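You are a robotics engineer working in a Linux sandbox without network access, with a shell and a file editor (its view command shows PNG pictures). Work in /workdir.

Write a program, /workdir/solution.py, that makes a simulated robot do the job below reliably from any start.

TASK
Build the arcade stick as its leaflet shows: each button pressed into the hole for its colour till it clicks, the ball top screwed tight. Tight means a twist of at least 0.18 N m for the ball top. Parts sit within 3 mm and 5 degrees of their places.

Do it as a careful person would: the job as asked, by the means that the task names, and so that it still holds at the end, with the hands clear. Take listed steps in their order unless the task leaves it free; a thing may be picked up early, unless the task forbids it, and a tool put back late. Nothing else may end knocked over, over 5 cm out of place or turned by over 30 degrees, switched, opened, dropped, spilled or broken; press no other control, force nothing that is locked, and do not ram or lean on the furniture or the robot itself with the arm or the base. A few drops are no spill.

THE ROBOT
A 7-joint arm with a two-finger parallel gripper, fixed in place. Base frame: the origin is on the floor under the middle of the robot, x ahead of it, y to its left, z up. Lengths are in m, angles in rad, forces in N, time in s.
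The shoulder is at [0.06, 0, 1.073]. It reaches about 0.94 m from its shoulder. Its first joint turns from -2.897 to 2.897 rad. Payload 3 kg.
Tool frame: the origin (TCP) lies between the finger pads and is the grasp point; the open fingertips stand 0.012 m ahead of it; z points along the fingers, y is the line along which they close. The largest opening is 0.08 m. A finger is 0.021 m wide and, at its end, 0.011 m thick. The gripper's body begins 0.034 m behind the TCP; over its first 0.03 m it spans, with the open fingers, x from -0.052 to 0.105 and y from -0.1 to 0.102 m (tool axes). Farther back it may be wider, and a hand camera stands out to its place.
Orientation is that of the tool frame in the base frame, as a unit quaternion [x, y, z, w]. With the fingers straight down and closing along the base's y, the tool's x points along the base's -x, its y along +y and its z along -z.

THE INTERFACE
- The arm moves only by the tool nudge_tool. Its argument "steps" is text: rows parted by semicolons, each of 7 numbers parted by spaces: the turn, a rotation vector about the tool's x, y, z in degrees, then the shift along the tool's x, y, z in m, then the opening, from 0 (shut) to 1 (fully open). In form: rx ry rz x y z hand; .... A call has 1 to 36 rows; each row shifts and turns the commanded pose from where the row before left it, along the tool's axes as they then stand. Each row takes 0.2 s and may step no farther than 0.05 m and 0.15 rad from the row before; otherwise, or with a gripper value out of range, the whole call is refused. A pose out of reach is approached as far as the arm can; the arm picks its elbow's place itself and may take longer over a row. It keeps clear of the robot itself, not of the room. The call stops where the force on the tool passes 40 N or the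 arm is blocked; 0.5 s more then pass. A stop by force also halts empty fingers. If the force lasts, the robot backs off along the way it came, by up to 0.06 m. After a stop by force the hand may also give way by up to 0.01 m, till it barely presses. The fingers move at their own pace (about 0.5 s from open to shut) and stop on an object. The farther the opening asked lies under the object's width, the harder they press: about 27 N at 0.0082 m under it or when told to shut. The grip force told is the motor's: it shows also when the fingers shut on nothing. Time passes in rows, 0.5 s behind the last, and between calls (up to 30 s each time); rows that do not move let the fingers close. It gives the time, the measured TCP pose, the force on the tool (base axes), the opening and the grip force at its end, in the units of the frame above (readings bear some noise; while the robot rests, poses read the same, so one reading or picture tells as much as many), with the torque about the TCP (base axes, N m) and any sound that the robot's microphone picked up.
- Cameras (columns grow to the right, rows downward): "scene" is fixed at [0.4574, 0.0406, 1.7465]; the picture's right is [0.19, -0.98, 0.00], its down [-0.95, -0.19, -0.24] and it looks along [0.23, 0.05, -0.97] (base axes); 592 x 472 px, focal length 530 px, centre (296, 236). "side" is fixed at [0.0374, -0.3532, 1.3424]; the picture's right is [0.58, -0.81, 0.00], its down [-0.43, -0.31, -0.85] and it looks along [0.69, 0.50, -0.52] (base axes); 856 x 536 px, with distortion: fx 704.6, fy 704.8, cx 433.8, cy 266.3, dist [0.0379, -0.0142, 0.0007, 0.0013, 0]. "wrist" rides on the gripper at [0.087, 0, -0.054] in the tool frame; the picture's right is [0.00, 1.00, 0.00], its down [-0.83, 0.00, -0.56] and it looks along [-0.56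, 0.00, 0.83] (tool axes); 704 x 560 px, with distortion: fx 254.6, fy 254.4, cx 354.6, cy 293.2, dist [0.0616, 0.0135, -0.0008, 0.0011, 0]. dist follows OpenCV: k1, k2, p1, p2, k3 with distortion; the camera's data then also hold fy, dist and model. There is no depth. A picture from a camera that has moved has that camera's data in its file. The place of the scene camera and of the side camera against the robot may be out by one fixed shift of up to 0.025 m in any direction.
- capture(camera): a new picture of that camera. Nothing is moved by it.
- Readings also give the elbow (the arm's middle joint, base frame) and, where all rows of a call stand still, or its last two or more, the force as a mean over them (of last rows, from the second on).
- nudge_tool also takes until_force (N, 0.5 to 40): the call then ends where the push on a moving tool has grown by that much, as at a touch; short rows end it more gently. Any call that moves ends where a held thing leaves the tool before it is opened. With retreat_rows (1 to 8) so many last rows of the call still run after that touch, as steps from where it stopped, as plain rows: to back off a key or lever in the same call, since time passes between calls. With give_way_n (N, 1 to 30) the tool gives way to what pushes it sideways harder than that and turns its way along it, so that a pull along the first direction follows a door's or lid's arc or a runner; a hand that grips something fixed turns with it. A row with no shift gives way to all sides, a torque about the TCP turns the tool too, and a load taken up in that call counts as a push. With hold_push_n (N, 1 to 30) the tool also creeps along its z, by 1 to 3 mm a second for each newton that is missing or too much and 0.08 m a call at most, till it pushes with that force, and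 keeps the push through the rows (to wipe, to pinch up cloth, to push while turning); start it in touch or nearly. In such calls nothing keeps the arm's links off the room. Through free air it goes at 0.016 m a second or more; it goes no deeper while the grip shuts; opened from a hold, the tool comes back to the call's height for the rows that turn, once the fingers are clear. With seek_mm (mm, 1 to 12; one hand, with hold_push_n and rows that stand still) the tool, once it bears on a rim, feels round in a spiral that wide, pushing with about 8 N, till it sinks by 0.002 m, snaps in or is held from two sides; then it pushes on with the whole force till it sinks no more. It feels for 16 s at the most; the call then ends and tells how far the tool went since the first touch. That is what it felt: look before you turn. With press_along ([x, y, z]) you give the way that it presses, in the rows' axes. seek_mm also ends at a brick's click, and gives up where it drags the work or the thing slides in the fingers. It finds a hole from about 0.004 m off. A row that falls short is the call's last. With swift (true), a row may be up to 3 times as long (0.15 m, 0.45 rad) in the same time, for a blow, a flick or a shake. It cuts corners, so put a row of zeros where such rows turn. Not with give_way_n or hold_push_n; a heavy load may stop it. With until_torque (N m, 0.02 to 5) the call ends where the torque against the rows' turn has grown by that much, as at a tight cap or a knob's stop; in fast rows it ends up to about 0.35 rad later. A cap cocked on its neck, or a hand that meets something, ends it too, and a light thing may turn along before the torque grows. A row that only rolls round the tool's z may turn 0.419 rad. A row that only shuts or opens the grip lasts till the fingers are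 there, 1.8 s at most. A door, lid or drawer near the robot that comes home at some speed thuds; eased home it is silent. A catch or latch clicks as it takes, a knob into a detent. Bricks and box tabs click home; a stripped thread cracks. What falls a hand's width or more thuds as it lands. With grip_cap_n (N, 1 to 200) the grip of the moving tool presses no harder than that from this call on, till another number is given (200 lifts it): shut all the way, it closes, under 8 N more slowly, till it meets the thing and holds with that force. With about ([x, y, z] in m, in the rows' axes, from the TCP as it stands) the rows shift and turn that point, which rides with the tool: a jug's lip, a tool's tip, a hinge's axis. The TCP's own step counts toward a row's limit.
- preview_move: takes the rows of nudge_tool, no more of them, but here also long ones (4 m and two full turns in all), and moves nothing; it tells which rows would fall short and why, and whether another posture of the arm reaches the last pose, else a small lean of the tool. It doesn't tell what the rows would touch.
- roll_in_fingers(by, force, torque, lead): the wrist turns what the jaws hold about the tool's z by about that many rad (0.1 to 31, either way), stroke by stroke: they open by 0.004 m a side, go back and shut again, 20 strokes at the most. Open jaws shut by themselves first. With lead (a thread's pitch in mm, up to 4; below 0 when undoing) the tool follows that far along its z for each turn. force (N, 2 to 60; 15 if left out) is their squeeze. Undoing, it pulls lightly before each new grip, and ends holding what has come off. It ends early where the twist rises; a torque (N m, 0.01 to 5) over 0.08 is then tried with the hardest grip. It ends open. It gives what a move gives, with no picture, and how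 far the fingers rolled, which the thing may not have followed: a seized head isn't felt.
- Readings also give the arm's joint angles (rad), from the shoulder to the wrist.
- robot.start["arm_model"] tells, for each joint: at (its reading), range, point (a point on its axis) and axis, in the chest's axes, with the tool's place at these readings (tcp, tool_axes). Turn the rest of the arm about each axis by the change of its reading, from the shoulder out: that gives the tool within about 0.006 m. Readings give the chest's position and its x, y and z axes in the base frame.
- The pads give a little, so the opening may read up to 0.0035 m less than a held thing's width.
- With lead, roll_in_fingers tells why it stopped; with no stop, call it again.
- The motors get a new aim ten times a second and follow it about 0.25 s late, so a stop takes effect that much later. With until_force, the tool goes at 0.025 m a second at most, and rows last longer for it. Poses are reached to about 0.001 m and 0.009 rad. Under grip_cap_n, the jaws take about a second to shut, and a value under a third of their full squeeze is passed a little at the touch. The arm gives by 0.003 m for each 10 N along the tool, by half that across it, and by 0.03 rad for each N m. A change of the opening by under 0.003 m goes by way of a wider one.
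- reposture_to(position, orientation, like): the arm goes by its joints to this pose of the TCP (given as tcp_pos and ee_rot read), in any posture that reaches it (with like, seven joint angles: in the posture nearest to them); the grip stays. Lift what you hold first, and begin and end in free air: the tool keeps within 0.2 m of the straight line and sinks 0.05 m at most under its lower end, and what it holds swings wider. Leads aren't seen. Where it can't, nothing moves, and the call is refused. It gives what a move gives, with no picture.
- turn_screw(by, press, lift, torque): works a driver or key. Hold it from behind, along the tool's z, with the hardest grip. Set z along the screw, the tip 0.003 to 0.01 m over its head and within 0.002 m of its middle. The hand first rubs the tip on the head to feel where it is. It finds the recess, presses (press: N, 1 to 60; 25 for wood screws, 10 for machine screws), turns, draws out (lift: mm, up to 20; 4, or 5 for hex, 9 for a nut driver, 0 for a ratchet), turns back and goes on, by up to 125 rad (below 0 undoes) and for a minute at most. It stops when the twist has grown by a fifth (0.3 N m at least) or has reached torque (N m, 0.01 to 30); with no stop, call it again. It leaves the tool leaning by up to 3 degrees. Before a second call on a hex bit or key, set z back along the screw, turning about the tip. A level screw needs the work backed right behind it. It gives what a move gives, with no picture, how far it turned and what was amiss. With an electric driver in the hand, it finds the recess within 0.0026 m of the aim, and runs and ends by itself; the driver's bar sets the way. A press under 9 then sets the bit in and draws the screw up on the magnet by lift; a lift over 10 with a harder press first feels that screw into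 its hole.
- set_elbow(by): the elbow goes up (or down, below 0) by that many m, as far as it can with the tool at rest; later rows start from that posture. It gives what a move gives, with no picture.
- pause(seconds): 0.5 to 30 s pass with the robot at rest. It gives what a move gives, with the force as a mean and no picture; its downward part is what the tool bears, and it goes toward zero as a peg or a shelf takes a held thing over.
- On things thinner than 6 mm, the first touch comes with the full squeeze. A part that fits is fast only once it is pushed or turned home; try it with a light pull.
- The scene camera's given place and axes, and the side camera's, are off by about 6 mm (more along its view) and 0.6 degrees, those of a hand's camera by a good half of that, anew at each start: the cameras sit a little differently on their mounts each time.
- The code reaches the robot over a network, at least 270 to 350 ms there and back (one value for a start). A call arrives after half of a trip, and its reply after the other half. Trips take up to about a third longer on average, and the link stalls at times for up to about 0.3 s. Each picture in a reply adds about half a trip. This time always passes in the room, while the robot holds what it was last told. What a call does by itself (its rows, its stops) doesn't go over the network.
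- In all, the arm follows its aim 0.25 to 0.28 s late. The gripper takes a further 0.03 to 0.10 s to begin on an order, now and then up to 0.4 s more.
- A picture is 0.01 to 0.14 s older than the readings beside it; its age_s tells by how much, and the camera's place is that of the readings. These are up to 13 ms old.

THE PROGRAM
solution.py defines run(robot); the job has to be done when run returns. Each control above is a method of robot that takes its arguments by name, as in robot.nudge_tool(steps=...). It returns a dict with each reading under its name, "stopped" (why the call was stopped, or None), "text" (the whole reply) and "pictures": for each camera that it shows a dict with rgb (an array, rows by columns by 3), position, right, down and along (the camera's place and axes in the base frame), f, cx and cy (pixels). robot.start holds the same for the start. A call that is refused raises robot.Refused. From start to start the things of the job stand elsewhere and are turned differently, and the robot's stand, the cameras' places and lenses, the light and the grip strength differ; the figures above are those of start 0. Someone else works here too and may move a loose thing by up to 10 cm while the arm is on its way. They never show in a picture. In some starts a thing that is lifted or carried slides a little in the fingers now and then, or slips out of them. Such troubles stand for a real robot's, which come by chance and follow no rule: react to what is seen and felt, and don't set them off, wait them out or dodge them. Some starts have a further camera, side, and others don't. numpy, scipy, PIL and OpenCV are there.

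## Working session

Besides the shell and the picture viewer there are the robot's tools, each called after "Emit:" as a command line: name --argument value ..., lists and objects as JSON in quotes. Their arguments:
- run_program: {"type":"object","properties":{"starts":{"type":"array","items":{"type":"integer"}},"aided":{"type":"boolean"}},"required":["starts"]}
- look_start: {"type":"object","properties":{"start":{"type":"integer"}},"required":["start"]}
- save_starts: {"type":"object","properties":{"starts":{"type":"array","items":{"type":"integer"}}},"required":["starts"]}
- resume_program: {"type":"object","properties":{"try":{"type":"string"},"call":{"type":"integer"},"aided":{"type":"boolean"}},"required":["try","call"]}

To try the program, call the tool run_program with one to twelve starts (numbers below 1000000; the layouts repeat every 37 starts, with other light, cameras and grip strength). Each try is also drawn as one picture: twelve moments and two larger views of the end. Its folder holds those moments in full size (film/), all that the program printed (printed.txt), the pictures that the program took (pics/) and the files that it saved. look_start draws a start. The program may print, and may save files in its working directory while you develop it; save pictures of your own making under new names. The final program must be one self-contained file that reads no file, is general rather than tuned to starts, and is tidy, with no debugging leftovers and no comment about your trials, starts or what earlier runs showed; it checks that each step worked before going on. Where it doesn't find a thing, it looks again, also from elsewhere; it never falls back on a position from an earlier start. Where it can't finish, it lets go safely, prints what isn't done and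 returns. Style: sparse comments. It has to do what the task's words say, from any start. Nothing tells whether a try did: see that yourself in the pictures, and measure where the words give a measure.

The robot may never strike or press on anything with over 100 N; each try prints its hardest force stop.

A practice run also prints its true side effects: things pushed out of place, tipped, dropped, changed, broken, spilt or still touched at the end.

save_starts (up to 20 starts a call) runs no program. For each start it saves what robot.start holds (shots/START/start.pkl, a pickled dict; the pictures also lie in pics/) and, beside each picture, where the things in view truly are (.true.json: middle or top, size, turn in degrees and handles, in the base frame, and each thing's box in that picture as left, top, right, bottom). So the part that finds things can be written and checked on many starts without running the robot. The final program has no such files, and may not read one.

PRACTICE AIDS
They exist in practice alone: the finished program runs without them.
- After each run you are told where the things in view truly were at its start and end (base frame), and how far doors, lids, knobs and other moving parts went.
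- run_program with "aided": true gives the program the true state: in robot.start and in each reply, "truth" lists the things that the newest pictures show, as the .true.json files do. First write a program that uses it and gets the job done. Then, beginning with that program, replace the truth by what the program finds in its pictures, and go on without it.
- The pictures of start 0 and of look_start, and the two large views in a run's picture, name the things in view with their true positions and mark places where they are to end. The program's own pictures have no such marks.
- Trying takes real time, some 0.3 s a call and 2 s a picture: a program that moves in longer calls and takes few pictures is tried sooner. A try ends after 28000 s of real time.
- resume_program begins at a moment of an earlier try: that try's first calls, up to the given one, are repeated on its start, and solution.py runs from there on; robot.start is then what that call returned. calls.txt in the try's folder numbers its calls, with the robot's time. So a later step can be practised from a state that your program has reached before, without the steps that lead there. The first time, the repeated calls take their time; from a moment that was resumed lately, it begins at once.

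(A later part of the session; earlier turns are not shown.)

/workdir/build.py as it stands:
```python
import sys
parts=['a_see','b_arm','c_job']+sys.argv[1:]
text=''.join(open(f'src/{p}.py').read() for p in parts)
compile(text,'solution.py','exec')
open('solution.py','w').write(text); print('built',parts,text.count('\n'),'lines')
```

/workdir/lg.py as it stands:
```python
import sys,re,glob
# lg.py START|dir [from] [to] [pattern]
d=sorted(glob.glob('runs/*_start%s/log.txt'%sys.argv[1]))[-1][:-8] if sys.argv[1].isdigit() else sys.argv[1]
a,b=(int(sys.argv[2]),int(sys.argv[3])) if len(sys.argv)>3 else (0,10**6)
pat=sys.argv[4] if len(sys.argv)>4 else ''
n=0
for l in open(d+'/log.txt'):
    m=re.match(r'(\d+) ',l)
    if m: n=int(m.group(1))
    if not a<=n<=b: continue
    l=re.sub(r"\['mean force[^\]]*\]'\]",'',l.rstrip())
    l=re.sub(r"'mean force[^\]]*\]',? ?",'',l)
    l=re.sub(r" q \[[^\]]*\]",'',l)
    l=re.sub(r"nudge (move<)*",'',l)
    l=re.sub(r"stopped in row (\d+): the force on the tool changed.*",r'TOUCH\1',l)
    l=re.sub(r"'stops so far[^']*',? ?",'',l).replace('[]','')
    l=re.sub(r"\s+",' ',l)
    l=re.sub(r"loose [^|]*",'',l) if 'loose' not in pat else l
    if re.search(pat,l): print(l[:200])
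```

```bash
cd /workdir && python lg.py 35 25 100 | cut -c1-230
```

```text
25 LOOK #11 ['survey'] cpu12
 plan [674.8 40.7 960.4] spin 0 pitch 0 legs 4 gaps [87 99 99 99 99 99 99 99 99 99]
26 travel t73 rows 14 [675.8 40. 961.7] F [-0.4, -1.0, 0.3] Mz -0.01 w80.1 
27 LOOK #12 ['view_from_above', 'tour'] cpu25
 case False [ 450.1 -135.9 794. ] [0.1 0.1] 
 plan [ 675.2 -184.2 960.4] spin 0 pitch 0 legs 4 gaps [99 99 99 99 99 99 99 99 99 99]
28 travel t82 rows 11 [ 676.2 -184.5 959.8] F [-0.3, -0.2, 0.3] Mz 0.01 w80.1 
29 LOOK #13 ['view_from_above', 'tour'] cpu30
 case False [ 450.1 -135.9 794. ] [0.1 0.1] 
 plan [802.3 -19.1 960.4] spin 0 pitch 0 legs 4 gaps [34 99 99 99 99 99 99 99 99 99]
30 travel t92 rows 10 [801.9 -18.6 960.5] F [0.8, -0.2, 0.0] Mz 0.02 w80.1 
31 LOOK #14 ['view_from_above', 'tour'] cpu37
 case False [ 450.1 -135.9 794. ] [0.1 0.1] 
 plan [603.9 178.2 960.4] spin -0 pitch 0 legs 4 gaps [56 99 99 99 99 99 99 99 99 99]
32 travel t100 rows 13 [604.1 178.6 960. ] F [0.2, -1.2, -0.1] Mz -0.01 w80.1 
33 LOOK #15 ['view_from_above', 'tour'] cpu41
 case False [ 450.1 -135.9 794. ] [0.1 0.1] 
 plan [427.3 6.6 960.4] spin 0 pitch 0 legs 4 gaps [99 99 99 99 99 99 99 99 99 99]
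34 travel t109 rows 12 [427.8 5.7 959.8] F [0.1, -0.6, 0.2] Mz -0.03 w80.1 
35 LOOK #16 ['view_from_above', 'tour'] cpu47
 case True [ 450.3 -136.5 794. ] [ 0.3 -0.5] 
 plan [595.5 -27.2 781.4] spin 10 pitch 0 legs 4 gaps [99 99 99 99 28 25 99 8 12 52]
36 drag t117 rows 9 [595. -27.9 881.4] F [0.3, 0.5, 0.7] Mz 0.04 w0.1 
37 LOOK #17 ['drag'] cpu52
 case True [ 450.3 -135.8 794. ] [0.3 0.2] | near start [595.5 -27.2 753.4] err[ 0.5 -0.2 0.4] tilt0
38 feel<drag t127 rows 36 [596.7 -27.2 815. ] F [0.7, -0.4, 0.0] Mz -0.03 w0.1 
39 feel<drag t131 rows 18 [595.2 -27.1 784.8] F [-0.8, -1.1, -0.3] Mz -0.02 w0.1 
40 feel<drag t135 rows 24 [594.8 -27.3 777.9] F [0.5, -0.5, 0.7] Mz 0.0 w0.1 ["TOUCH16
41 drag t140 rows 19 [594.5 22.8 778. ] F [0.6, 0.2, 0.4] Mz 0.03 w0.1 
42 rise<drag t142 rows 9 [595.3 22.5 879.9] F [0.0, 0.2, 0.3] Mz 0.0 w0.1 
43 LOOK #18 ['drag'] cpu53
 case DOUBT [ 450.3 -135.8 794. ] [ 39.3 -43.8] | near start [595.3 22. 753.4] err[-0.7 0. 0.4] tilt0
 plan [ 604.4 -196.7 781.4] spin -3 pitch 0 legs 4 gaps [99 99 99 97 28 43 99 12 63 56]
44 drag t150 rows 11 [ 604.1 -197.8 879.4] F [0.0, 0.1, -0.9] Mz 0.01 w0.1 
45 LOOK #19 ['drag'] cpu57
 case DOUBT [ 450.3 -135.8 794. ] [ 39.3 -43.8] | near teal [ 604.4 -196.7 753.4] err[0.4 1.3 0.4] tilt0
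46 feel<drag t162 rows 36 [ 604.9 -196.4 813.3] F [-0.7, -0.4, -0.2] Mz 0.0 w0.1 
47 feel<drag t166 rows 17 [ 603.9 -196.9 784.6] F [0.1, -0.8, 0.2] Mz -0.01 w0.1 
48 feel<drag t170 rows 25 [ 604.8 -196.5 777.9] F [0.2, 0.4, -0.5] Mz -0.02 w0.1 ["TOUCH16
49 drag t175 rows 19 [ 586. -242.3 778. ] F [-0.1, 0.9, 0.3] Mz 0.03 w0.1 
50 rise<drag t177 rows 9 [ 585.7 -242.1 880. ] F [-0.4, 0.4, -0.7] Mz 0.03 w0.1 
51 LOOK #20 ['drag'] cpu60
 case DOUBT [ 450.3 -135.8 794. ] [ 39.3 -43.8] | near teal [ 585.5 -238.9 753.4] err[0.5 0.1 0.4] tilt0
 plan [694.5 213.1 788. ] spin 26 pitch -15 legs 4 gaps [ 4 99 99 99 32 51 99 99 99 99]
52 drag t187 rows 19 [695.1 212.9 880.7] F [-0.4, 1.0, 0.0] Mz 0.0 w0.1 
53 LOOK #21 ['drag'] cpu65
 case False [ 450.3 -135.8 794. ] [ 39.3 -43.8] | near ball [697.3 215.7 756.9] err[ 0.3 -0.3 0.9] tilt0
54 feel<drag t198 rows 36 [694.9 213.6 815.4] F [-0.2, 0.0, 0.6] Mz -0.01 w0.1 
55 feel<drag t201 rows 14 [694.9 213.1 791.5] F [-1.2, 0.1, -0.7] Mz 0.0 w0.1 
56 feel<drag t205 rows 24 [694. 213.7 785.5] F [0.1, 0.4, 0.1] Mz 0.0 w0.1 ["TOUCH14
57 drag t209 rows 19 [659.6 178.5 779.5] F [-0.2, 0.6, -0.3] Mz 0.02 w0.1 
58 rise<drag t212 rows 9 [658.8 179.5 880.1] F [-0.5, 0.2, -0.8] Mz 0.02 w0.1 
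59 LOOK #22 ['drag'] cpu67
 case False [ 450.3 -135.8 794. ] [ 39.3 -43.8] | near ball [680.5 198.6 756.9] err[ 1.5 1.6 -0.1] tilt84
 NOPLAN [638.4 -47.5 758.8] [173. 275.6 328.9 194. 1.5 0.7 999. -15. 66.8 12.2] free 0
 NOPLAN [638.4 -47.5 758.8] [173. 275.6 328.9 194. 1.5 0.7 999. -15. 66.8 12.4] free 0
 NOPLAN [641.8 -53.1 758.8] [240.3 346.8 330.9 125.6 1.5 14.6 999. 31.1 106.3 -8.7] free 0
 NOPLAN [641.8 -53.1 758.8] [240.3 347.3 330.9 125.6 1.5 14.6 999. 31.5 106.8 -8.8] free 0
 NOPLAN [641.8 -53.1 758.8] [182.9 285.3 347.4 193.5 1.5 9.4 999. -12. 86.9 5.9] free 0
 NOPLAN [641.8 -53.1 758.8] [182.9 285.3 347.4 193.5 1.5 9.4 999. -12. 86.9 5.4] free 0
 NOPLAN [641.8 -53.1 758.8] [251.8 352.9 354.3 140. 1.5 20.7 999. 34.4 112.7 -6.1] free 0
 NOPLAN [641.8 -53.1 758.8] [251.8 353.1 354.3 140. 1.5 20.7 999. 34.5 112.7 -5.9] free 0
 NOPLAN [641.8 -53.1 758.8] [200.2 302.3 360.6 186.8 1.5 16.1 999. -0.7 101.2 2.1] free 0
 NOPLAN [641.8 -53.1 758.8] [200.2 302.3 360.6 187.1 1.5 16.1 999. -0.7 102.2 1.6] free 0
 NOPLAN [641.8 -53.1 758.8] [235.6 344.7 364. 157.9 1.5 27.4 999. 26.1 113.5 -3.8] free 0
 NOPLAN [641.8 -53.1 758.8] [235.6 345.5 364.6 157.9 1.5 27.4 999. 26.7 113.5 -3.5] free 0
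 plan [641.8 -53.1 940.4] spin 0 pitch 0 legs 4 gaps [99 99 99 99 99 99 99 99 99 99]
60 travel t224 rows 13 [641.5 -53.7 940.6] F [0.0, 0.4, -0.4] Mz 0.02 w0.1 
61 LOOK #23 ['view_from_above', 'close_in'] cpu75
 case True [411.7 -91.6 794. ] [0.7 0.4] | near sleeve [641.8 -53.1 747.4] err[-0.2 -0.1 0.4] tilt90
 plan [645.3 -58.6 758.6] spin 127 pitch -30 legs 4 gaps [99 99 99 81 1 4 99 3 99 1]
62 close_in t233 rows 23 [645.2 -58.5 880.2] F [-0.1, 1.0, 0.4] Mz -0.01 w25.0 
63 LOOK #24 ['close_in', 'pick'] cpu78
 case False [411.7 -91.6 794. ] [0.7 0.4] | near sleeve [641.8 -53.1 747.4] err[-0.2 -0.1 0.4] tilt90
 plan [645.3 -58.6 758.6] spin 127 pitch -30 legs 4 gaps [99 99 99 81 1 4 99 3 99 1]
64 feel<close_in t244 rows 36 [644.8 -58.7 815.6] F [-0.1, -0.2, -0.9] Mz 0.0 w25.0 
65 feel<close_in t248 rows 15 [645.5 -58.6 788. ] F [-0.3, -0.5, 0.2] Mz 0.02 w25.0 
66 LOOK #25 ['close_in', 'pick'] cpu80
 case False [411.7 -91.6 794. ] [0.7 0.4] | near sleeve [641.8 -53.1 747.4] err[-0.2 -0.1 0.4] tilt90
 plan [645.3 -58.6 758.6] spin 127 pitch -30 legs 4 gaps [99 99 99 81 1 4 99 3 99 1]
67 feel<close_in t255 rows 23 [643.5 -58.5 759.1] F [-1.0, 0.6, 0.0] Mz -0.03 w25.0 
68 pick<pick_upright<bring t257 rows 2 [643.5 -58.6 758.3] F [0.0, -0.4, 0.8] Mz 0.01 w13.3 
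69 pick t259 rows 7 [643. -57.3 881.6] F [-0.3, 0.1, 1.0] Mz 0.03 w13.3 
 plan [ 506.5 -291.2 762.8] spin 63 pitch 50 legs 4 gaps [99 89 56 39 5 6 99 17 99 99]
70 set_down t268 rows 22 [ 508.4 -292.2 880. ] F [0.5, -0.1, -0.9] Mz -0.03 w13.3 
71 LOOK #26 ['set_down', 'pick_upright'] cpu86 held sleeve err[1.1 0.6 0.2] tilt170
 in hand [ 1.2 0. 13.2] believed [ 0.6 -0. 12.2]
 case True [411.5 -91.4 794. ] [0.5 0.6] 
 plan [ 507.8 -296.1 762.8] spin 33 pitch 50 legs 4 gaps [99 62 21 32 5 9 99 47 99 99]
72 set_down t276 rows 8 [ 506.6 -297. 879.5] F [0.5, 0.3, 0.2] Mz 0.01 w13.3 
73 LOOK #27 ['set_down', 'pick_upright'] cpu92 held sleeve err[ 1. 0.3 -0.1] tilt170
 in hand [ 1.3 -0.3 12.9] believed [ 0.6 -0. 12.2]
 case True [411.7 -91.7 794. ] [0.7 0.3] 
 plan [ 507.8 -296.1 762.8] spin 33 pitch 50 legs 4 gaps [99 62 20 32 5 9 99 47 99 99]
74 feel<set_down t293 rows 36 [ 504.8 -297. 814.4] F [-0.5, -0.4, 0.0] Mz 0.02 w13.1 
75 feel<set_down t298 rows 25 [ 508.1 -296.2 770.2] F [0.3, -0.1, 0.2] Mz -0.01 w13.1 ["TOUCH24
76 let_go<set_down<pick_upright t300 rows 2 [ 508.1 -296.2 770.2] F [-0.6, 0.5, 0.2] Mz -0.01 w21.0 
77 set_down t302 rows 6 [ 507.9 -296.1 799.6] F [0.8, -0.4, 1.0] Mz -0.02 w21.0 
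78 LOOK #28 ['set_down', 'pick_upright'] cpu99
 case True [412. -91.8 794. ] [1. 0.2] | near sleeve [ 501.9 -295.6 754.4] err[0.9 0.4 0.4] tilt180
 plan [ 501.9 -295.6 765.4] spin 34 pitch 0 legs 4 gaps [99 22 21 88 12 46 99 17 99 99]
79 close_in t309 rows 13 [ 500.6 -295.5 881.1] F [0.7, 0.1, 0.6] Mz -0.01 w25.3 
80 LOOK #29 ['close_in', 'pick'] cpu102
 case True [412. -91.7 794. ] [1. 0.3] | near sleeve [ 501.9 -295.6 754.4] err[0.9 0.4 0.4] tilt180
 plan [ 501.9 -295.6 765.4] spin 33 pitch 0 legs 4 gaps [99 22 21 88 12 46 99 17 99 99]
81 feel<close_in t320 rows 36 [ 501.9 -296.3 814.9] F [-0.2, 0.5, 0.2] Mz -0.01 w25.3 
82 feel<close_in t323 rows 12 [ 502. -296.4 796. ] F [-0.3, 0.3, -0.9] Mz -0.02 w25.3 
83 LOOK #30 ['close_in', 'pick'] cpu105
 case False [412. -91.7 794. ] [1. 0.3] | near sleeve [ 501.4 -295.6 754.4] err[0.4 0.4 0.4] tilt180
 plan [ 501.4 -295.6 765.4] spin 34 pitch 0 legs 4 gaps [99 22 21 89 12 47 99 17 99 99]
84 feel<close_in t335 rows 24 [ 501.5 -295.4 766.6] F [0.7, -0.1, 0.9] Mz -0.02 w25.3 
85 pick<pick_upright<bring t336 rows 2 [ 501.5 -295.4 766.6] F [1.3, -0.1, 0.0] Mz 0.03 w13.7 
86 pick t338 rows 6 [ 501.6 -294.1 880.1] F [-0.4, -0.4, 0.5] Mz 0.01 w13.7 
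 plan [474.7 -34.3 824.2] spin 4 pitch 0 legs 4 gaps [99 99 99 99 70 86 99 16 3 99]
87 line_up t342 rows 11 [473.3 -34.6 881.6] F [0.1, 1.3, 0.9] Mz -0.02 w13.7 
88 LOOK #31 ['line_up', 'insert'] cpu111 held sleeve err[0.3 0.6 0.3] tilt180
 in hand [ 0.3 -0.7 12.4] believed [ 0.1 -0. 12.2]
 case True [411.4 -91.8 794. ] [0.4 0.2] 
 plan [473.8 -34.2 824.2] spin 4 pitch 0 legs 4 gaps [99 99 99 99 70 86 99 16 3 99]
89 feel<line_up t347 rows 11 [473.5 -34.5 865.7] F [-0.8, 0.2, 0.3] Mz 0.01 w13.7 
90 LOOK #32 ['line_up', 'insert'] cpu112 held sleeve err[ 0.5 0.6 -0.2] tilt180
 in hand [ 0.5 -0.6 11.9] believed [ 0.1 -0. 12.2]
 case True [411.4 -91.8 794. ] [0.4 0.2] 
 plan [473.8 -34.2 824.2] spin 4 pitch 0 legs 4 gaps [99 99 99 99 70 86 99 16 3 99]
91 feel<insert t355 rows 36 [474.3 -34.3 840.4] F [0.4, 0.1, 1.2] Mz -0.02 w13.7 ["TOUCH28
92 seek<insert<bring t364 rows 2 [474.7 -34. 820.5] F [0.8, -1.0, 0.4] Mz 0.01 w13.7 ['the tool went since the first touch: [0.0002, 0.0003, 0.0]', 'stopped in row 2: it sank and bears again, or is he
93 let_go<insert<bring t366 rows 2 [474.7 -34. 820.5] F [-0.4, -0.3, -0.7] Mz -0.02 w19.4 
94 insert t368 rows 5 [474.8 -34.2 840.7] F [-0.1, -0.4, 0.4] Mz 0.01 w19.4 
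 plan [473.7 -34.2 930.4] spin -0 pitch 0 legs 4 gaps [99 99 99 99 99 99 99 99 85 99]
95 travel t370 rows 7 [473.3 -33.3 930.7] F [0.3, -0.7, -0.2] Mz -0.01 w19.4 
96 LOOK #33 ['view_from_above', 'is_in_place'] cpu114
 case True [411.4 -92. 794. ] [ 0.4 -0. ] 
```

View /workdir/runs/026_start35/film.png

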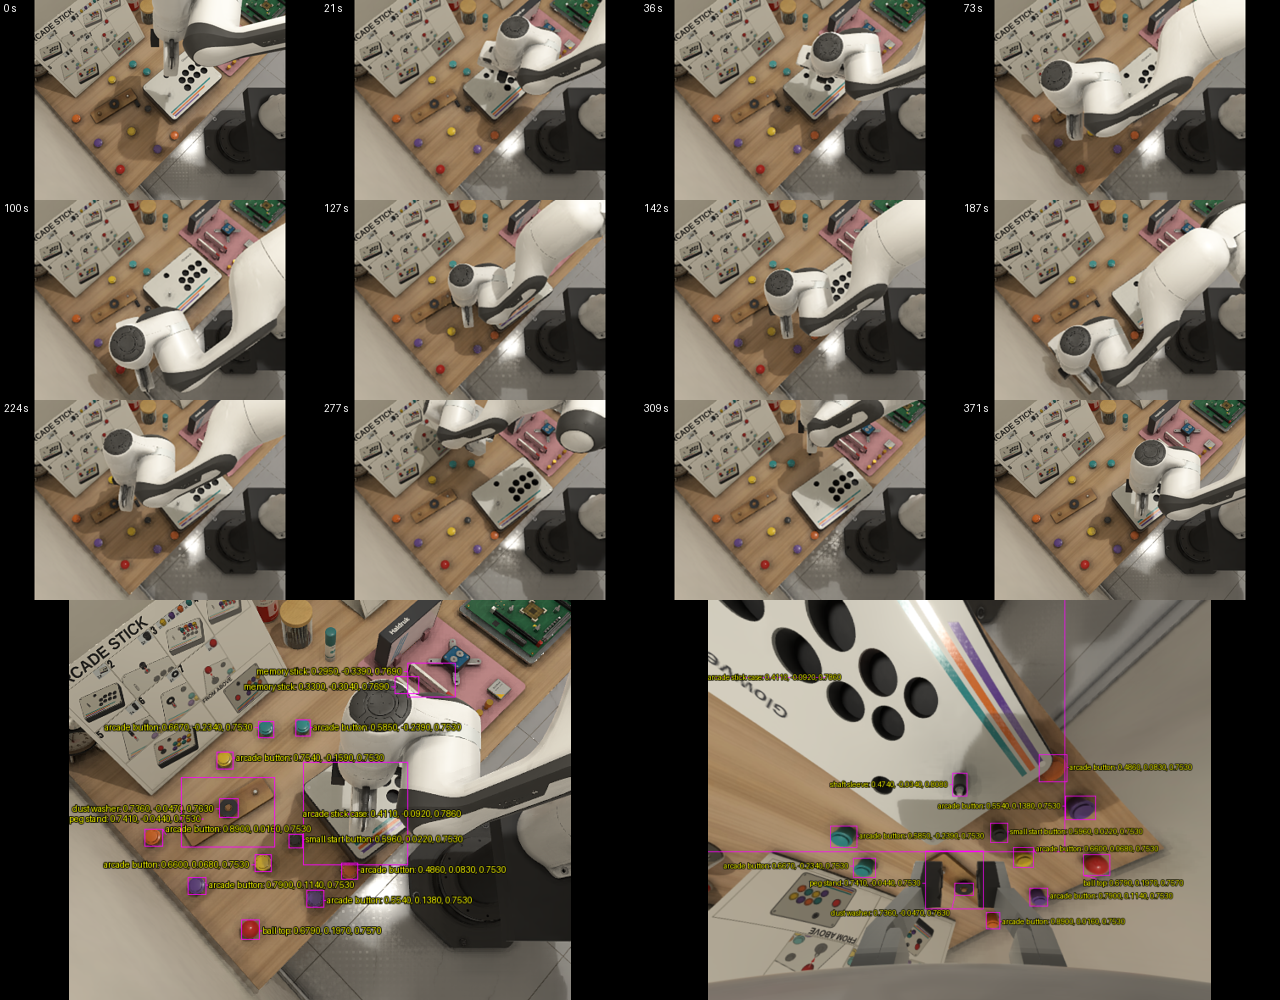

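```bash
cd /workdir && python build.py dbg && wc -l solution.py
```

```text
built ['a_see', 'b_arm', 'c_job', 'dbg'] 1731 lines
1731 solution.py
```

Emit:
run_program --starts '[15,35,28,6,31,94]' --aided true

```text
start 15: the program ran to its end; ended at 1432 s after 362 calls; force stops 1, the hardest at 40 N; side effects: none; picture: runs/027_start15/film.png
truly, at the start (base frame, m): arcade stick case middle [0.442, 0.122, 0.786], turned -92.0 degrees; shaft sleeve middle [0.455, 0.335, 0.754], turned -176.0 degrees; dust washer middle [0.575, 0.4, 0.763], turned -96.0 degrees; arcade button middle [0.311, 0.436, 0.753], turned 175.0 degrees; arcade button middle [0.273, 0.549, 0.753], turned -175.0 degrees; arcade button middle [0.609, 0.268, 0.753], turned 92.0 degrees; arcade button middle [0.478, 0.428, 0.753], turned 56.0 degrees; arcade button middle [0.443, 0.492, 0.753], turned -1.0 degrees; arcade button middle [0.298, 0.362, 0.753], turned 123.0 degrees; arcade button middle [0.365, 0.469, 0.753], turned -179.0 degrees; arcade button middle [0.36, 0.344, 0.753], turned 34.0 degrees; small start button middle [0.416, 0.308, 0.753], turned 14.0 degrees; ball top middle [0.479, 0.489, 0.756], turned -10.0 degrees; peg stand middle [0.576, 0.405, 0.753], turned -96.0 degrees; leaflet middle [0.768, 0.259, 0.873], turned -87.0 degrees
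truly, at the end (base frame, m): arcade stick case middle [0.442, 0.122, 0.786], turned -92.0 degrees; shaft sleeve middle [0.436, 0.207, 0.808], turned -176.0 degrees; dust washer middle [0.436, 0.207, 0.795], turned -96.0 degrees; arcade button middle [0.448, 0.12, 0.789], turned -165.0 degrees; arcade button middle [0.414, 0.022, 0.789], turned -147.0 degrees; arcade button middle [0.46, 0.05, 0.789], turned 137.0 degrees; arcade button middle [0.422, 0.094, 0.789], turned 54.0 degrees; arcade button middle [0.409, 0.128, 0.789], turned -44.0 degrees; arcade button middle [0.453, 0.014, 0.789], turned 20.0 degrees; arcade button middle [0.421, 0.058, 0.789], turned -178.0 degrees; arcade button middle [0.461, 0.086, 0.789], turned 35.0 degrees; small start button middle [0.509, 0.152, 0.789], turned 14.0 degrees; ball top middle [0.436, 0.207, 0.838], turned -105.0 degrees; peg stand middle [0.576, 0.405, 0.753], turned -96.0 degrees; memory stick middle [0.448, -0.081, 0.769], turned -90.0 degrees; leaflet middle [0.768, 0.259, 0.873], turned -87.0 degrees
The arcade stick is built.
calls 362 pics 99 simt 1431.8 cpu 305

start 35: the program ran to its end; ended at 1738 s after 422 calls; force stops 2, the hardest at 40 N; side effects: none; picture: runs/027_start35/film.png
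truly, at the start (base frame, m): arcade stick case middle [0.45, -0.136, 0.786], turned -137.0 degrees; shaft sleeve middle [0.642, -0.053, 0.747], turned 30.0 degrees; dust washer middle [0.736, -0.047, 0.763], turned -146.0 degrees; arcade button middle [0.667, -0.234, 0.753], turned 172.0 degrees; arcade button middle [0.486, 0.083, 0.753], turned -131.0 degrees; arcade button middle [0.79, 0.114, 0.753], turned 8.0 degrees; arcade button middle [0.66, 0.068, 0.753], turned 121.0 degrees; arcade button middle [0.554, 0.138, 0.753], turned 137.0 degrees; arcade button middle [0.754, -0.159, 0.753], turned 70.0 degrees; arcade button middle [0.604, -0.198, 0.753], turned -163.0 degrees; arcade button middle [0.89, 0.016, 0.753], turned -143.0 degrees; small start button middle [0.595, -0.027, 0.753], turned 118.0 degrees; ball top middle [0.697, 0.216, 0.756], turned 30.0 degrees; peg stand middle [0.741, -0.044, 0.753], turned -146.0 degrees; memory stick middle [0.33, -0.304, 0.769], turned -135.0 degrees; thumb nut middle [0.244, -0.216, 0.762], turned -135.0 degrees
truly, at the end (base frame, m): arcade stick case middle [0.45, -0.136, 0.786], turned -137.0 degrees; shaft sleeve middle [0.506, -0.072, 0.808], turned 135.0 degrees; dust washer middle [0.507, -0.072, 0.795], turned -144.0 degrees; arcade button middle [0.39, -0.166, 0.789], turned -5.0 degrees; arcade button middle [0.438, -0.175, 0.789], turned -131.0 degrees; arcade button middle [0.431, -0.109, 0.789], turned 60.0 degrees; arcade button middle [0.416, -0.142, 0.789], turned 122.0 degrees; arcade button middle [0.411, -0.2, 0.789], turned 36.0 degrees; arcade button middle [0.381, -0.22, 0.789], turned 10.0 degrees; arcade button middle [0.452, -0.142, 0.789], turned -163.0 degrees; arcade button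 middle [0.359, -0.187, 0.789], turned -120.0 degrees; small start button middle [0.518, -0.163, 0.789], turned 120.0 degrees; ball top middle [0.506, -0.072, 0.838], turned 26.0 degrees; peg stand middle [0.741, -0.044, 0.753], turned -146.0 degrees; memory stick middle [0.33, -0.304, 0.769], turned -135.0 degrees; thumb nut middle [0.244, -0.216, 0.762], turned -135.0 degrees
The arcade stick is built.
calls 422 pics 126 simt 1737.7 cpu 482

start 28: the program ran to its end; ended at 1029 s after 270 calls; force stops 0; side effects: none; picture: runs/027_start28/film.png
truly, at the start (base frame, m): arcade stick case middle [0.204, -0.419, 0.786], turned -114.0 degrees; shaft sleeve middle [0.476, -0.617, 0.754], turned 55.0 degrees; dust washer middle [0.469, -0.552, 0.763], turned -176.0 degrees; arcade button middle [0.531, -0.455, 0.753], turned -101.0 degrees; arcade button middle [0.457, -0.297, 0.753], turned -51.0 degrees; arcade button middle [0.628, -0.596, 0.753], turned -47.0 degrees; arcade button middle [0.637, -0.293, 0.753], turned -174.0 degrees; arcade button middle [0.634, -0.408, 0.753], turned 175.0 degrees; arcade button middle [0.471, -0.362, 0.753], turned -145.0 degrees; arcade button middle [0.388, -0.362, 0.753], turned -157.0 degrees; arcade button middle [0.652, -0.493, 0.753], turned -118.0 degrees; small start button middle [0.534, -0.308, 0.753], turned 176.0 degrees; ball top middle [0.449, -0.446, 0.756], turned 17.0 degrees
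truly, at the end (base frame, m): arcade stick case middle [0.204, -0.418, 0.786], turned -114.0 degrees; shaft sleeve middle [0.231, -0.337, 0.808], turned 27.0 degrees; dust washer middle [0.23, -0.337, 0.795], turned -157.0 degrees; arcade button middle [0.16, -0.47, 0.789], turned -101.0 degrees; arcade button middle [0.208, -0.459, 0.789], turned -103.0 degrees; arcade button middle [0.176, -0.4, 0.789], turned -46.0 degrees; arcade button middle [0.175, -0.437, 0.789], turned -146.0 degrees; arcade button middle [0.193, -0.492, 0.789], turned 77.0 degrees; arcade button middle [0.173, -0.522, 0.789], turned -144.0 degrees; arcade button middle [0.209, -0.423, 0.789], turned -157.0 degrees; arcade button middle [0.14, -0.5, 0.789], turned -118.0 degrees; small start button middle [0.277, -0.416, 0.789], turned 177.0 degrees; ball top middle [0.231, -0.337, 0.838], turned 108.0 degrees; thumb nut middle [0.02, -0.325, 0.762], turned 180.0 degrees; memory stick middle [0.019, -0.448, 0.769], turned -180.0 degrees; thumb nut middle [-0.016, -0.325, 0.762], turned 180.0 degrees
The arcade stick is built.
calls 270 pics 68 simt 1028.4 cpu 185

start 6: the program ran to its end; ended at 1125 s after 309 calls; force stops 1, the hardest at 40 N; side effects: none; picture: runs/027_start6/film.png
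truly, at the start (base frame, m): arcade stick case middle [0.391, 0.272, 0.786], turned -89.0 degrees; shaft sleeve middle [0.43, 0.547, 0.754], turned -110.0 degrees; dust washer middle [0.541, 0.498, 0.763], turned -90.0 degrees; arcade button middle [0.32, 0.479, 0.753], turned 65.0 degrees; arcade button middle [0.393, 0.673, 0.753], turned -56.0 degrees; arcade button middle [0.627, 0.444, 0.753], turned -134.0 degrees; arcade button middle [0.455, 0.615, 0.753], turned 71.0 degrees; arcade button middle [0.369, 0.583, 0.753], turned 70.0 degrees; arcade button middle [0.653, 0.609, 0.753], turned -13.0 degrees; arcade button middle [0.428, 0.49, 0.753], turned -91.0 degrees; arcade button middle [0.59, 0.241, 0.753], turned -18.0 degrees; small start button middle [0.655, 0.315, 0.753], turned -160.0 degrees; ball top middle [0.568, 0.645, 0.756], turned -73.0 degrees
truly, at the end (base frame, m): arcade stick case middle [0.391, 0.272, 0.786], turned -89.0 degrees; shaft sleeve middle [0.43, 0.547, 0.754], turned -110.0 degrees; dust washer middle [0.541, 0.498, 0.763], turned -90.0 degrees; arcade button middle [0.373, 0.207, 0.789], turned -62.0 degrees; arcade button middle [0.393, 0.673, 0.753], turned -56.0 degrees; arcade button middle [0.412, 0.201, 0.789], turned -164.0 degrees; arcade button middle [0.407, 0.165, 0.789], turned 71.0 degrees; arcade button middle [0.358, 0.276, 0.789], turned -18.0 degrees; arcade button middle [0.372, 0.243, 0.789], turned -62.0 degrees; arcade button middle [0.397, 0.27, 0.789], turned -91.0 degrees; arcade button middle [0.412, 0.237, 0.789], turned 12.0 degrees; small start button middle [0.456, 0.305, 0.789], turned -160.0 degrees; ball top middle [0.568, 0.645, 0.756], turned -73.0 degrees; peg stand middle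 [0.541, 0.503, 0.753], turned -90.0 degrees
Stopped: no free way.
Not done: orange button, sleeve, washer, ball
calls 309 pics 105 simt 1124.7 cpu 326

start 31: the program ran to its end; ended at 950 s after 255 calls; force stops 0; side effects: none; picture: runs/027_start31/film.png
truly, at the start (base frame, m): arcade stick case middle [0.332, 0.299, 0.786], turned -46.0 degrees; shaft sleeve middle [0.168, 0.482, 0.754], turned -172.0 degrees; dust washer middle [0.263, 0.591, 0.763], turned -49.0 degrees; arcade button middle [0.081, 0.528, 0.753], turned 127.0 degrees; arcade button middle [0.203, 0.439, 0.753], turned -104.0 degrees; arcade button middle [0.154, 0.569, 0.753], turned 67.0 degrees; arcade button middle [0.068, 0.673, 0.753], turned -179.0 degrees; arcade button middle [0.259, 0.706, 0.753], turned -2.0 degrees; arcade button middle [0.09, 0.356, 0.753], turned -95.0 degrees; arcade button middle [0.249, 0.499, 0.753], turned 126.0 degrees; arcade button middle [0.155, 0.407, 0.753], turned -131.0 degrees; small start button middle [0.019, 0.583, 0.753], turned 91.0 degrees; ball top middle [0.12, 0.633, 0.756], turned -44.0 degrees
truly, at the end (base frame, m): arcade stick case middle [0.332, 0.299, 0.786], turned -46.0 degrees; shaft sleeve middle [0.168, 0.482, 0.754], turned -172.0 degrees; dust washer middle [0.263, 0.591, 0.763], turned -49.0 degrees; arcade button middle [0.081, 0.528, 0.753], turned 127.0 degrees; arcade button middle [0.371, 0.288, 0.789], turned -100.0 degrees; arcade button middle [0.396, 0.262, 0.789], turned 66.0 degrees; arcade button middle [0.068, 0.673, 0.753], turned -179.0 degrees; arcade button middle [0.305, 0.28, 0.789], turned 6.0 degrees; arcade button middle [0.417, 0.232, 0.789], turned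 -95.0 degrees; arcade button middle [0.338, 0.302, 0.789], turned 126.0 degrees; arcade button middle [0.155, 0.407, 0.753], turned -131.0 degrees; small start button middle [0.358, 0.368, 0.789], turned 92.0 degrees; ball top middle [0.12, 0.633, 0.756], turned -44.0 degrees; lid middle [0.774, 0.541, 0.893], turned -45.0 degrees; cotton bud pot middle [0.7, 0.46, 0.787], turned -45.0 degrees; penetrating oil can middle [0.774, 0.541, 0.821], turned -45.0 degrees
again@137: stopped in row 9: the arm was blocked (arm near the robot's body); the commanded pose is now the measured one
Stopped: no yellow part can be found.
Not done: yellow button, teal button, orange button, sleeve, washer, ball
calls 255 pics 89 simt 949.9 cpu 278

start 94: the program ran to its end; ended at 1544 s after 384 calls; force stops 0; side effects: none; picture: runs/027_start94/film.png
truly, at the start (base frame, m): arcade stick case middle [0.532, 0.147, 0.786], turned -168.0 degrees; shaft sleeve middle [0.609, 0.583, 0.754], turned 138.0 degrees; dust washer middle [0.618, 0.435, 0.763], turned -90.0 degrees; arcade button middle [0.502, 0.473, 0.753], turned -97.0 degrees; arcade button middle [0.369, 0.428, 0.753], turned -65.0 degrees; arcade button middle [0.501, 0.377, 0.753], turned -99.0 degrees; arcade button middle [0.685, 0.466, 0.753], turned 50.0 degrees; arcade button middle [0.412, 0.54, 0.753], turned 77.0 degrees; arcade button middle [0.444, 0.425, 0.753], turned -40.0 degrees; arcade button middle [0.315, 0.217, 0.753], turned 75.0 degrees; arcade button middle [0.504, 0.545, 0.753], turned -53.0 degrees; small start button middle [0.503, 0.309, 0.753], turned 116.0 degrees; ball top middle [0.438, 0.604, 0.756], turned -15.0 degrees; memory stick middle [0.498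, -0.031, 0.769], turned -90.0 degrees; thumb nut middle [0.375, -0.03, 0.762], turned -90.0 degrees; memory stick middle [0.498, -0.081, 0.769], turned -90.0 degrees
truly, at the end (base frame, m): arcade stick case middle [0.531, 0.148, 0.786], turned -167.0 degrees; shaft sleeve middle [0.613, 0.174, 0.808], turned 138.0 degrees; dust washer middle [0.613, 0.174, 0.795], turned -89.0 degrees; arcade button middle [0.464, 0.152, 0.789], turned -96.0 degrees; arcade button middle [0.501, 0.12, 0.789], turned -65.0 degrees; arcade button middle [0.466, 0.112, 0.789], turned -99.0 degrees; arcade button middle [0.499, 0.16, 0.789], turned 48.0 degrees; arcade button middle [0.529, 0.181, 0.789], turned -43.0 degrees; arcade button middle [0.429, 0.11, 0.789], turned -40.0 degrees; arcade button middle [0.531, 0.141, 0.789], turned 75.0 degrees; arcade button middle [0.428, 0.15, 0.789], turned -55.0 degrees; small start button middle [0.577, 0.09, 0.789], turned 116.0 degrees; ball top middle [0.613, 0.174, 0.838], turned 20.0 degrees; glue stick middle [0.725, 0.015, 0.788], turned -90.0 degrees; leaflet middle [0.836, 0.309, 0.873], turned -93.0 degrees; memory stick middle [0.498, -0.031, 0.769], turned -90.0 degrees
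again@107: the part does not stay in place
The arcade stick is built.
calls 384 pics 117 simt 1543.6 cpu 375
```

```bash
cd /workdir && python lg.py 6 200 310 | cut -c1-220 | head -120
```

```text
200 LOOK #51 ['view_from_above', 'find'] cpu152
 case False [390.2 270.8 793.8] [-0.8 -1.2] 
 plan [454. 250.2 940.2] spin 0 pitch 0 legs 4 gaps [99 99 99 99 99 99 99 99 99 99]
201 travel t719 rows 36 [453.9 252.2 941. ] F [0.1, -0.1, 1.2] Mz 0.01 w0.0 
202 travel t720 rows 3 [454.8 250. 939.9] F [0.8, -1.1, 0.7] Mz -0.04 w0.0 
203 LOOK #52 ['view_from_above', 'tour'] cpu154
 case True [390.7 270.9 793.8] [-0.3 -1.1] 
 plan [614. 555. 940.2] spin 0 pitch 0 legs 4 gaps [32 99 99 92 99 99 99 99 99 99]
204 travel t729 rows 15 [614. 556.8 937.8] F [-0.4, -0.2, -0.1] Mz -0.02 w0.0 
205 LOOK #53 ['view_from_above', 'tour'] cpu159
 case False [390.7 270.9 793.8] [-0.3 -1.1] 
 plan [629.1 290.4 940.2] spin 0 pitch 0 legs 4 gaps [99 99 99 99 99 99 99 99 99 99]
206 travel t737 rows 12 [631.1 290.1 938.5] F [0.6, -0.3, 0.4] Mz 0.0 w0.0 
207 LOOK #54 ['view_from_above', 'tour'] cpu163
 case False [390.7 270.9 793.8] [-0.3 -1.1] 
 plan [319.2 560.1 940.2] spin 0 pitch 0 legs 4 gaps [53 99 99 99 99 99 99 99 99 99]
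208 travel t749 rows 17 [316.4 558.6 939.6] F [-0.4, 0.3, -0.7] Mz 0.0 w0.0 
209 LOOK #55 ['view_from_above', 'tour'] cpu171
 case False [390.7 270.9 793.8] [-0.3 -1.1] 
 plan [358.6 124.4 940.2] spin 0 pitch 0 legs 4 gaps [99 99 99 99 99 99 99 99 99 99]
210 travel t759 rows 18 [360.4 124.4 939.3] F [0.4, 0.8, -0.4] Mz 0.02 w0.0 
211 LOOK #56 ['view_from_above', 'tour'] cpu176
 case True [390.5 270.4 793.8] [-0.5 -1.6] 
 plan [312.2 344.8 940.2] spin 0 pitch 0 legs 4 gaps [99 99 99 99 99 99 99 99 99 99]
212 travel t766 rows 11 [313.7 346.9 939.8] F [-0.3, -0.6, 1.1] Mz 0.03 w0.0 
213 LOOK #57 ['view_from_above', 'tour'] cpu179
 case True [390.8 270.8 793.8] [-0.2 -1.2] 
 plan [594.6 111.9 940.2] spin -0 pitch 0 legs 4 gaps [99 99 63 99 99 99 99 99 99 99]
214 travel t774 rows 16 [593.3 111.6 939.3] F [0.0, -1.2, 0.9] Mz -0.04 w0.0 
215 LOOK #58 ['view_from_above', 'tour'] cpu182
 case False [390.8 270.8 793.8] [-0.2 -1.2] 
 plan [454. 493.7 930.2] spin 180 pitch 30 legs 4 gaps [99 99 99 99 99 99 99 99 99 99]
216 travel t786 rows 36 [463. 474.4 931.5] F [0.0, 0.0, 0.5] Mz -0.02 w0.0 
217 travel t788 rows 5 [453.6 493.4 929.3] F [0.3, -0.8, 0.0] Mz -0.02 w0.0 
218 LOOK #59 ['view_from_above', 'tour'] cpu186
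 case False [390.8 270.8 793.8] [-0.2 -1.2] 
 plan [551.9 297.8 930.2] spin 180 pitch 30 legs 4 gaps [99 99 99 99 99 99 99 99 99 99]
219 travel t794 rows 11 [554.1 299.4 930. ] F [0.4, -0.5, -0.1] Mz 0.01 w0.0 
220 LOOK #60 ['view_from_above', 'tour'] cpu188
 case True [391.1 270.7 793.8] [ 0.1 -1.3] 
 plan [615.4 551.7 930.2] spin 180 pitch 30 legs 4 gaps [55 99 99 99 99 99 99 99 99 99]
221 travel t800 rows 12 [613.9 552.6 930.3] F [-0.1, 0.2, 0.1] Mz 0.0 w0.0 
222 LOOK #61 ['view_from_above', 'tour'] cpu191
 case False [391.1 270.7 793.8] [ 0.1 -1.3] 
 NOPLAN [393.1 671.2 766.7] [ -0.9 613. 634.5 312.2 13.5 102.3 342.4 239.2 293.8 124.5] free 0
 NOPLAN [393.1 671.2 766.7] [ -0.9 613.1 634.5 312.4 13.5 102.2 342.3 239.3 293.8 124.2] free 0
 plan [393.1 551.2 940.2] spin 5 pitch 0 legs 4 gaps [60 99 99 99 99 99 99 99 99 99]
223 travel t812 rows 29 [395.9 552.4 940.7] F [0.0, 1.0, -0.2] Mz 0.0 w0.0 
224 LOOK #62 ['view_from_above', 'close_in'] cpu196
 case False [391.1 270.7 793.8] [ 0.1 -1.3] 
 NOPLAN [393.1 671.2 766.7] [ -0.9 613. 634.5 312.2 13.5 102.3 342.4 239.2 293.8 117.9] free 0
 NOPLAN [393.1 671.2 766.7] [ -0.9 613.1 634.5 312.4 13.5 102.2 342.3 239.3 293.8 117.5] free 0
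 NOPLAN [389. 671.2 780.4] [-14.1 603.5 621.1 317.5 28. 108.8 330.8 230.1 280.8 121.7] free 0
225 rise<recover t819 rows 3 [395.7 552.2 941.6] F [0.1, -0.2, -0.1] Mz 0.04 w0.0 
226 LOOK #63 ['recover', 'fit'] cpu201
 case False [391.1 270.7 793.8] [ 0.1 -1.3] 
 plan [391.1 270.7 980.2] spin 0 pitch 0 legs 4 gaps [99 99 99 99 99 99 99 99 99 99]
227 travel t825 rows 13 [388.8 271. 981.9] F [-0.2, 0.5, -0.6] Mz 0.0 w0.0 
228 LOOK #64 ['view_from_above', 'look_at_case'] cpu202
 case True [390.6 270.8 793.8] [-0.4 -1.2] 
 plan [367.8 169.7 930.2] spin 0 pitch 0 legs 4 gaps [99 99 99 99 99 99 99 99 99 99]
229 travel t828 rows 7 [367.2 168.9 929. ] F [-1.0, -0.5, 0.9] Mz 0.02 w0.0 
230 LOOK #65 ['view_from_above', 'is_in_place'] cpu203
 case True [390.4 270.6 793.8] [-0.6 -1.4] 
 plan [367.5 169.6 930.2] spin 60 pitch 30 legs 4 gaps [99 99 99 99 99 99 99 99 99 99]
231 travel t833 rows 14 [369.9 171.1 930.3] F [-1.4, -0.5, 0.1] Mz -0.03 w0.0 
232 LOOK #66 ['view_from_above', 'is_in_place'] cpu204
 case True [390.4 270.8 793.8] [-0.6 -1.2] 
 plan [367.6 169.7 930.2] spin 180 pitch 30 legs 4 gaps [99 99 99 99 99 99 99 99 99 99]
233 travel t841 rows 23 [368. 169.6 930.6] F [-0.7, 0.8, -0.4] Mz 0.02 w0.0 
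234 LOOK #67 ['view_from_above', 'is_in_place'] cpu205
 case True [390.4 270.9 793.8] [-0.6 -1.1] 
 NOPLAN [393.1 671.2 766.7] [ -0.9 613. 634.5 312.2 13.5 102.3 341.9 238.9 293.5 117.9] free 0
 NOPLAN [393.1 671.2 766.7] [ -0.9 613.1 634.5 312.4 13.5 102.2 341.9 238.9 293.5 117.5] free 0
 plan [393.1 551.2 940.2] spin 5 pitch 0 legs 4 gaps [60 99 99 99 99 99 99 99 99 99]
235 travel t851 rows 27 [392.7 551.8 939.7] F [-0.9, 0.4, 0.5] Mz 0.05 w0.0 
236 LOOK #68 ['view_from_above', 'close_in'] cpu208
 case False [390.4 270.9 793.8] [-0.6 -1.1] 
 NOPLAN [393.1 671.2 766.7] [ -0.9 613. 634.5 312.2 13.5 102.3 341.9 238.9 293.5 117.9] free 0
 NOPLAN [393.1 671.2 766.7] [ -0.9 613.1 634.5 312.4 13.5 102.2 341.9 238.9 293.5 117.5] free 0
 NOPLAN [389. 671.2 780.4] [-14.1 603.5 621.1 317.5 28. 108.8 330.3 229.8 280.5 121.7] free 0
237 rise<recover t857 rows 3 [393.3 552.3 940.7] F [-0.1, 0.3, 0.2] Mz -0.02 w0.0 
238 LOOK #69 ['recover', 'fit'] cpu213
 case False [390.4 270.9 793.8] [-0.6 -1.1] 
 plan [390.4 270.9 980.2] spin 0 pitch 0 legs 4 gaps [99 99 99 99 99 99 99 99 99 99]
239 travel t863 rows 13 [392.7 271.7 979.8] F [-0.3, 0.1, -0.3] Mz -0.01 w0.0 
240 LOOK #70 ['view_from_above', 'look_at_case'] cpu215
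 case True [390.4 270.9 793.8] [-0.6 -1.1] 
 plan [367.5 169.9 930.2] spin 0 pitch 0 legs 4 gaps [99 99 99 99 99 99 99 99 99 99]
241 travel t866 rows 7 [366.7 169.1 931.1] F [1.0, 0.1, -0.2] Mz 0.03 w0.0 
242 LOOK #71 ['view_from_above', 'is_in_place'] cpu216
 case True [390.5 270.7 793.8] [-0.5 -1.3] 
 plan [367.6 169.7 930.2] spin 60 pitch 30 legs 4 gaps [99 99 99 99 99 99 99 99 99 99]
243 travel t872 rows 14 [366.2 170.7 930. ] F [0.0, 0.1, 0.2] Mz 0.02 w0.0 
244 LOOK #72 ['view_from_above', 'is_in_place'] cpu217
 case True [390.8 270.9 793.8] [-0.2 -1.1] 
 plan [367.9 169.8 930.2] spin 180 pitch 30 legs 4 gaps [99 99 99 99 99 99 99 99 99 99]
245 travel t879 rows 23 [367.9 169.3 931.1] F [0.2, 0.3, -0.5] Mz -0.03 w0.0 
246 LOOK #73 ['view_from_above', 'is_in_place'] cpu217
 case True [390.5 271. 793.8] [-0.5 -1. ] 
 NOPLAN [393.1 671.2 766.7] [ -0.9 613. 634.5 312.2 13.5 102.3 341.9 238.8 293.5 117.9] free 0
 NOPLAN [393.1 671.2 766.7] [ -0.9 613.1 634.5 312.4 13.5 102.2 341.8 238.9 293.5 117.5] free 0
 plan [393.1 551.2 940.2] spin 5 pitch 0 legs 4 gaps [60 99 99 99 99 99 99 99 99 99]
247 travel t889 rows 27 [395.5 552.9 940.9] F [-0.3, -0.5, -0.8] Mz 0.03 w0.0 
248 LOOK #74 ['view_from_above', 'close_in'] cpu221
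 case False [390.5 271. 793.8] [-0.5 -1. ] 
 NOPLAN [393.1 671.2 766.7] [ -0.9 613. 634.5 312.2 13.5 102.3 341.9 238.8 293.5 117.9] free 0
 NOPLAN [393.1 671.2 766.7] [ -0.9 613.1 634.5 312.4 13.5 102.2 341.8 238.9 293.5 117.5] free 0
 NOPLAN [389. 671.2 780.4] [-14.1 603.5 621.1 317.5 28. 108.8 330.3 229.7 280.5 121.7] free 0
249 rise<recover t896 rows 3 [395.5 552.9 940.9] F [0.0, 0.0, -0.5] Mz 0.02 w0.0 
250 LOOK #75 ['recover', 'fit'] cpu226
 case False [390.5 271. 793.8] [-0.5 -1. ] 
 plan [390.5 271. 980.2] spin 0 pitch 0 legs 4 gaps [99 99 99 99 99 99 99 99 99 99]
251 travel t902 rows 13 [390.1 269.2 978.2] F [0.4, -0.3, 0.2] Mz 0.01 w0.0 
252 LOOK #76 ['view_from_above', 'look_at_case'] cpu228
 case True [390.7 271. 793.8] [-0.3 -1. ] 
 plan [367.8 170. 930.2] spin -0 pitch 0 legs 4 gaps [99 99 99 99 99 99 99 99 99 99]
253 travel t906 rows 7 [366.7 171.4 930.7] F [0.4, -0.1, -0.8] Mz 0.01 w0.0 
254 LOOK #77 ['view_from_above', 'is_in_place'] cpu230
 case True [390.4 270.7 793.8] [-0.6 -1.3] Exception ignored on flushing sys.stdout:
BrokenPipeError: [Errno 32] Broken pipe
```

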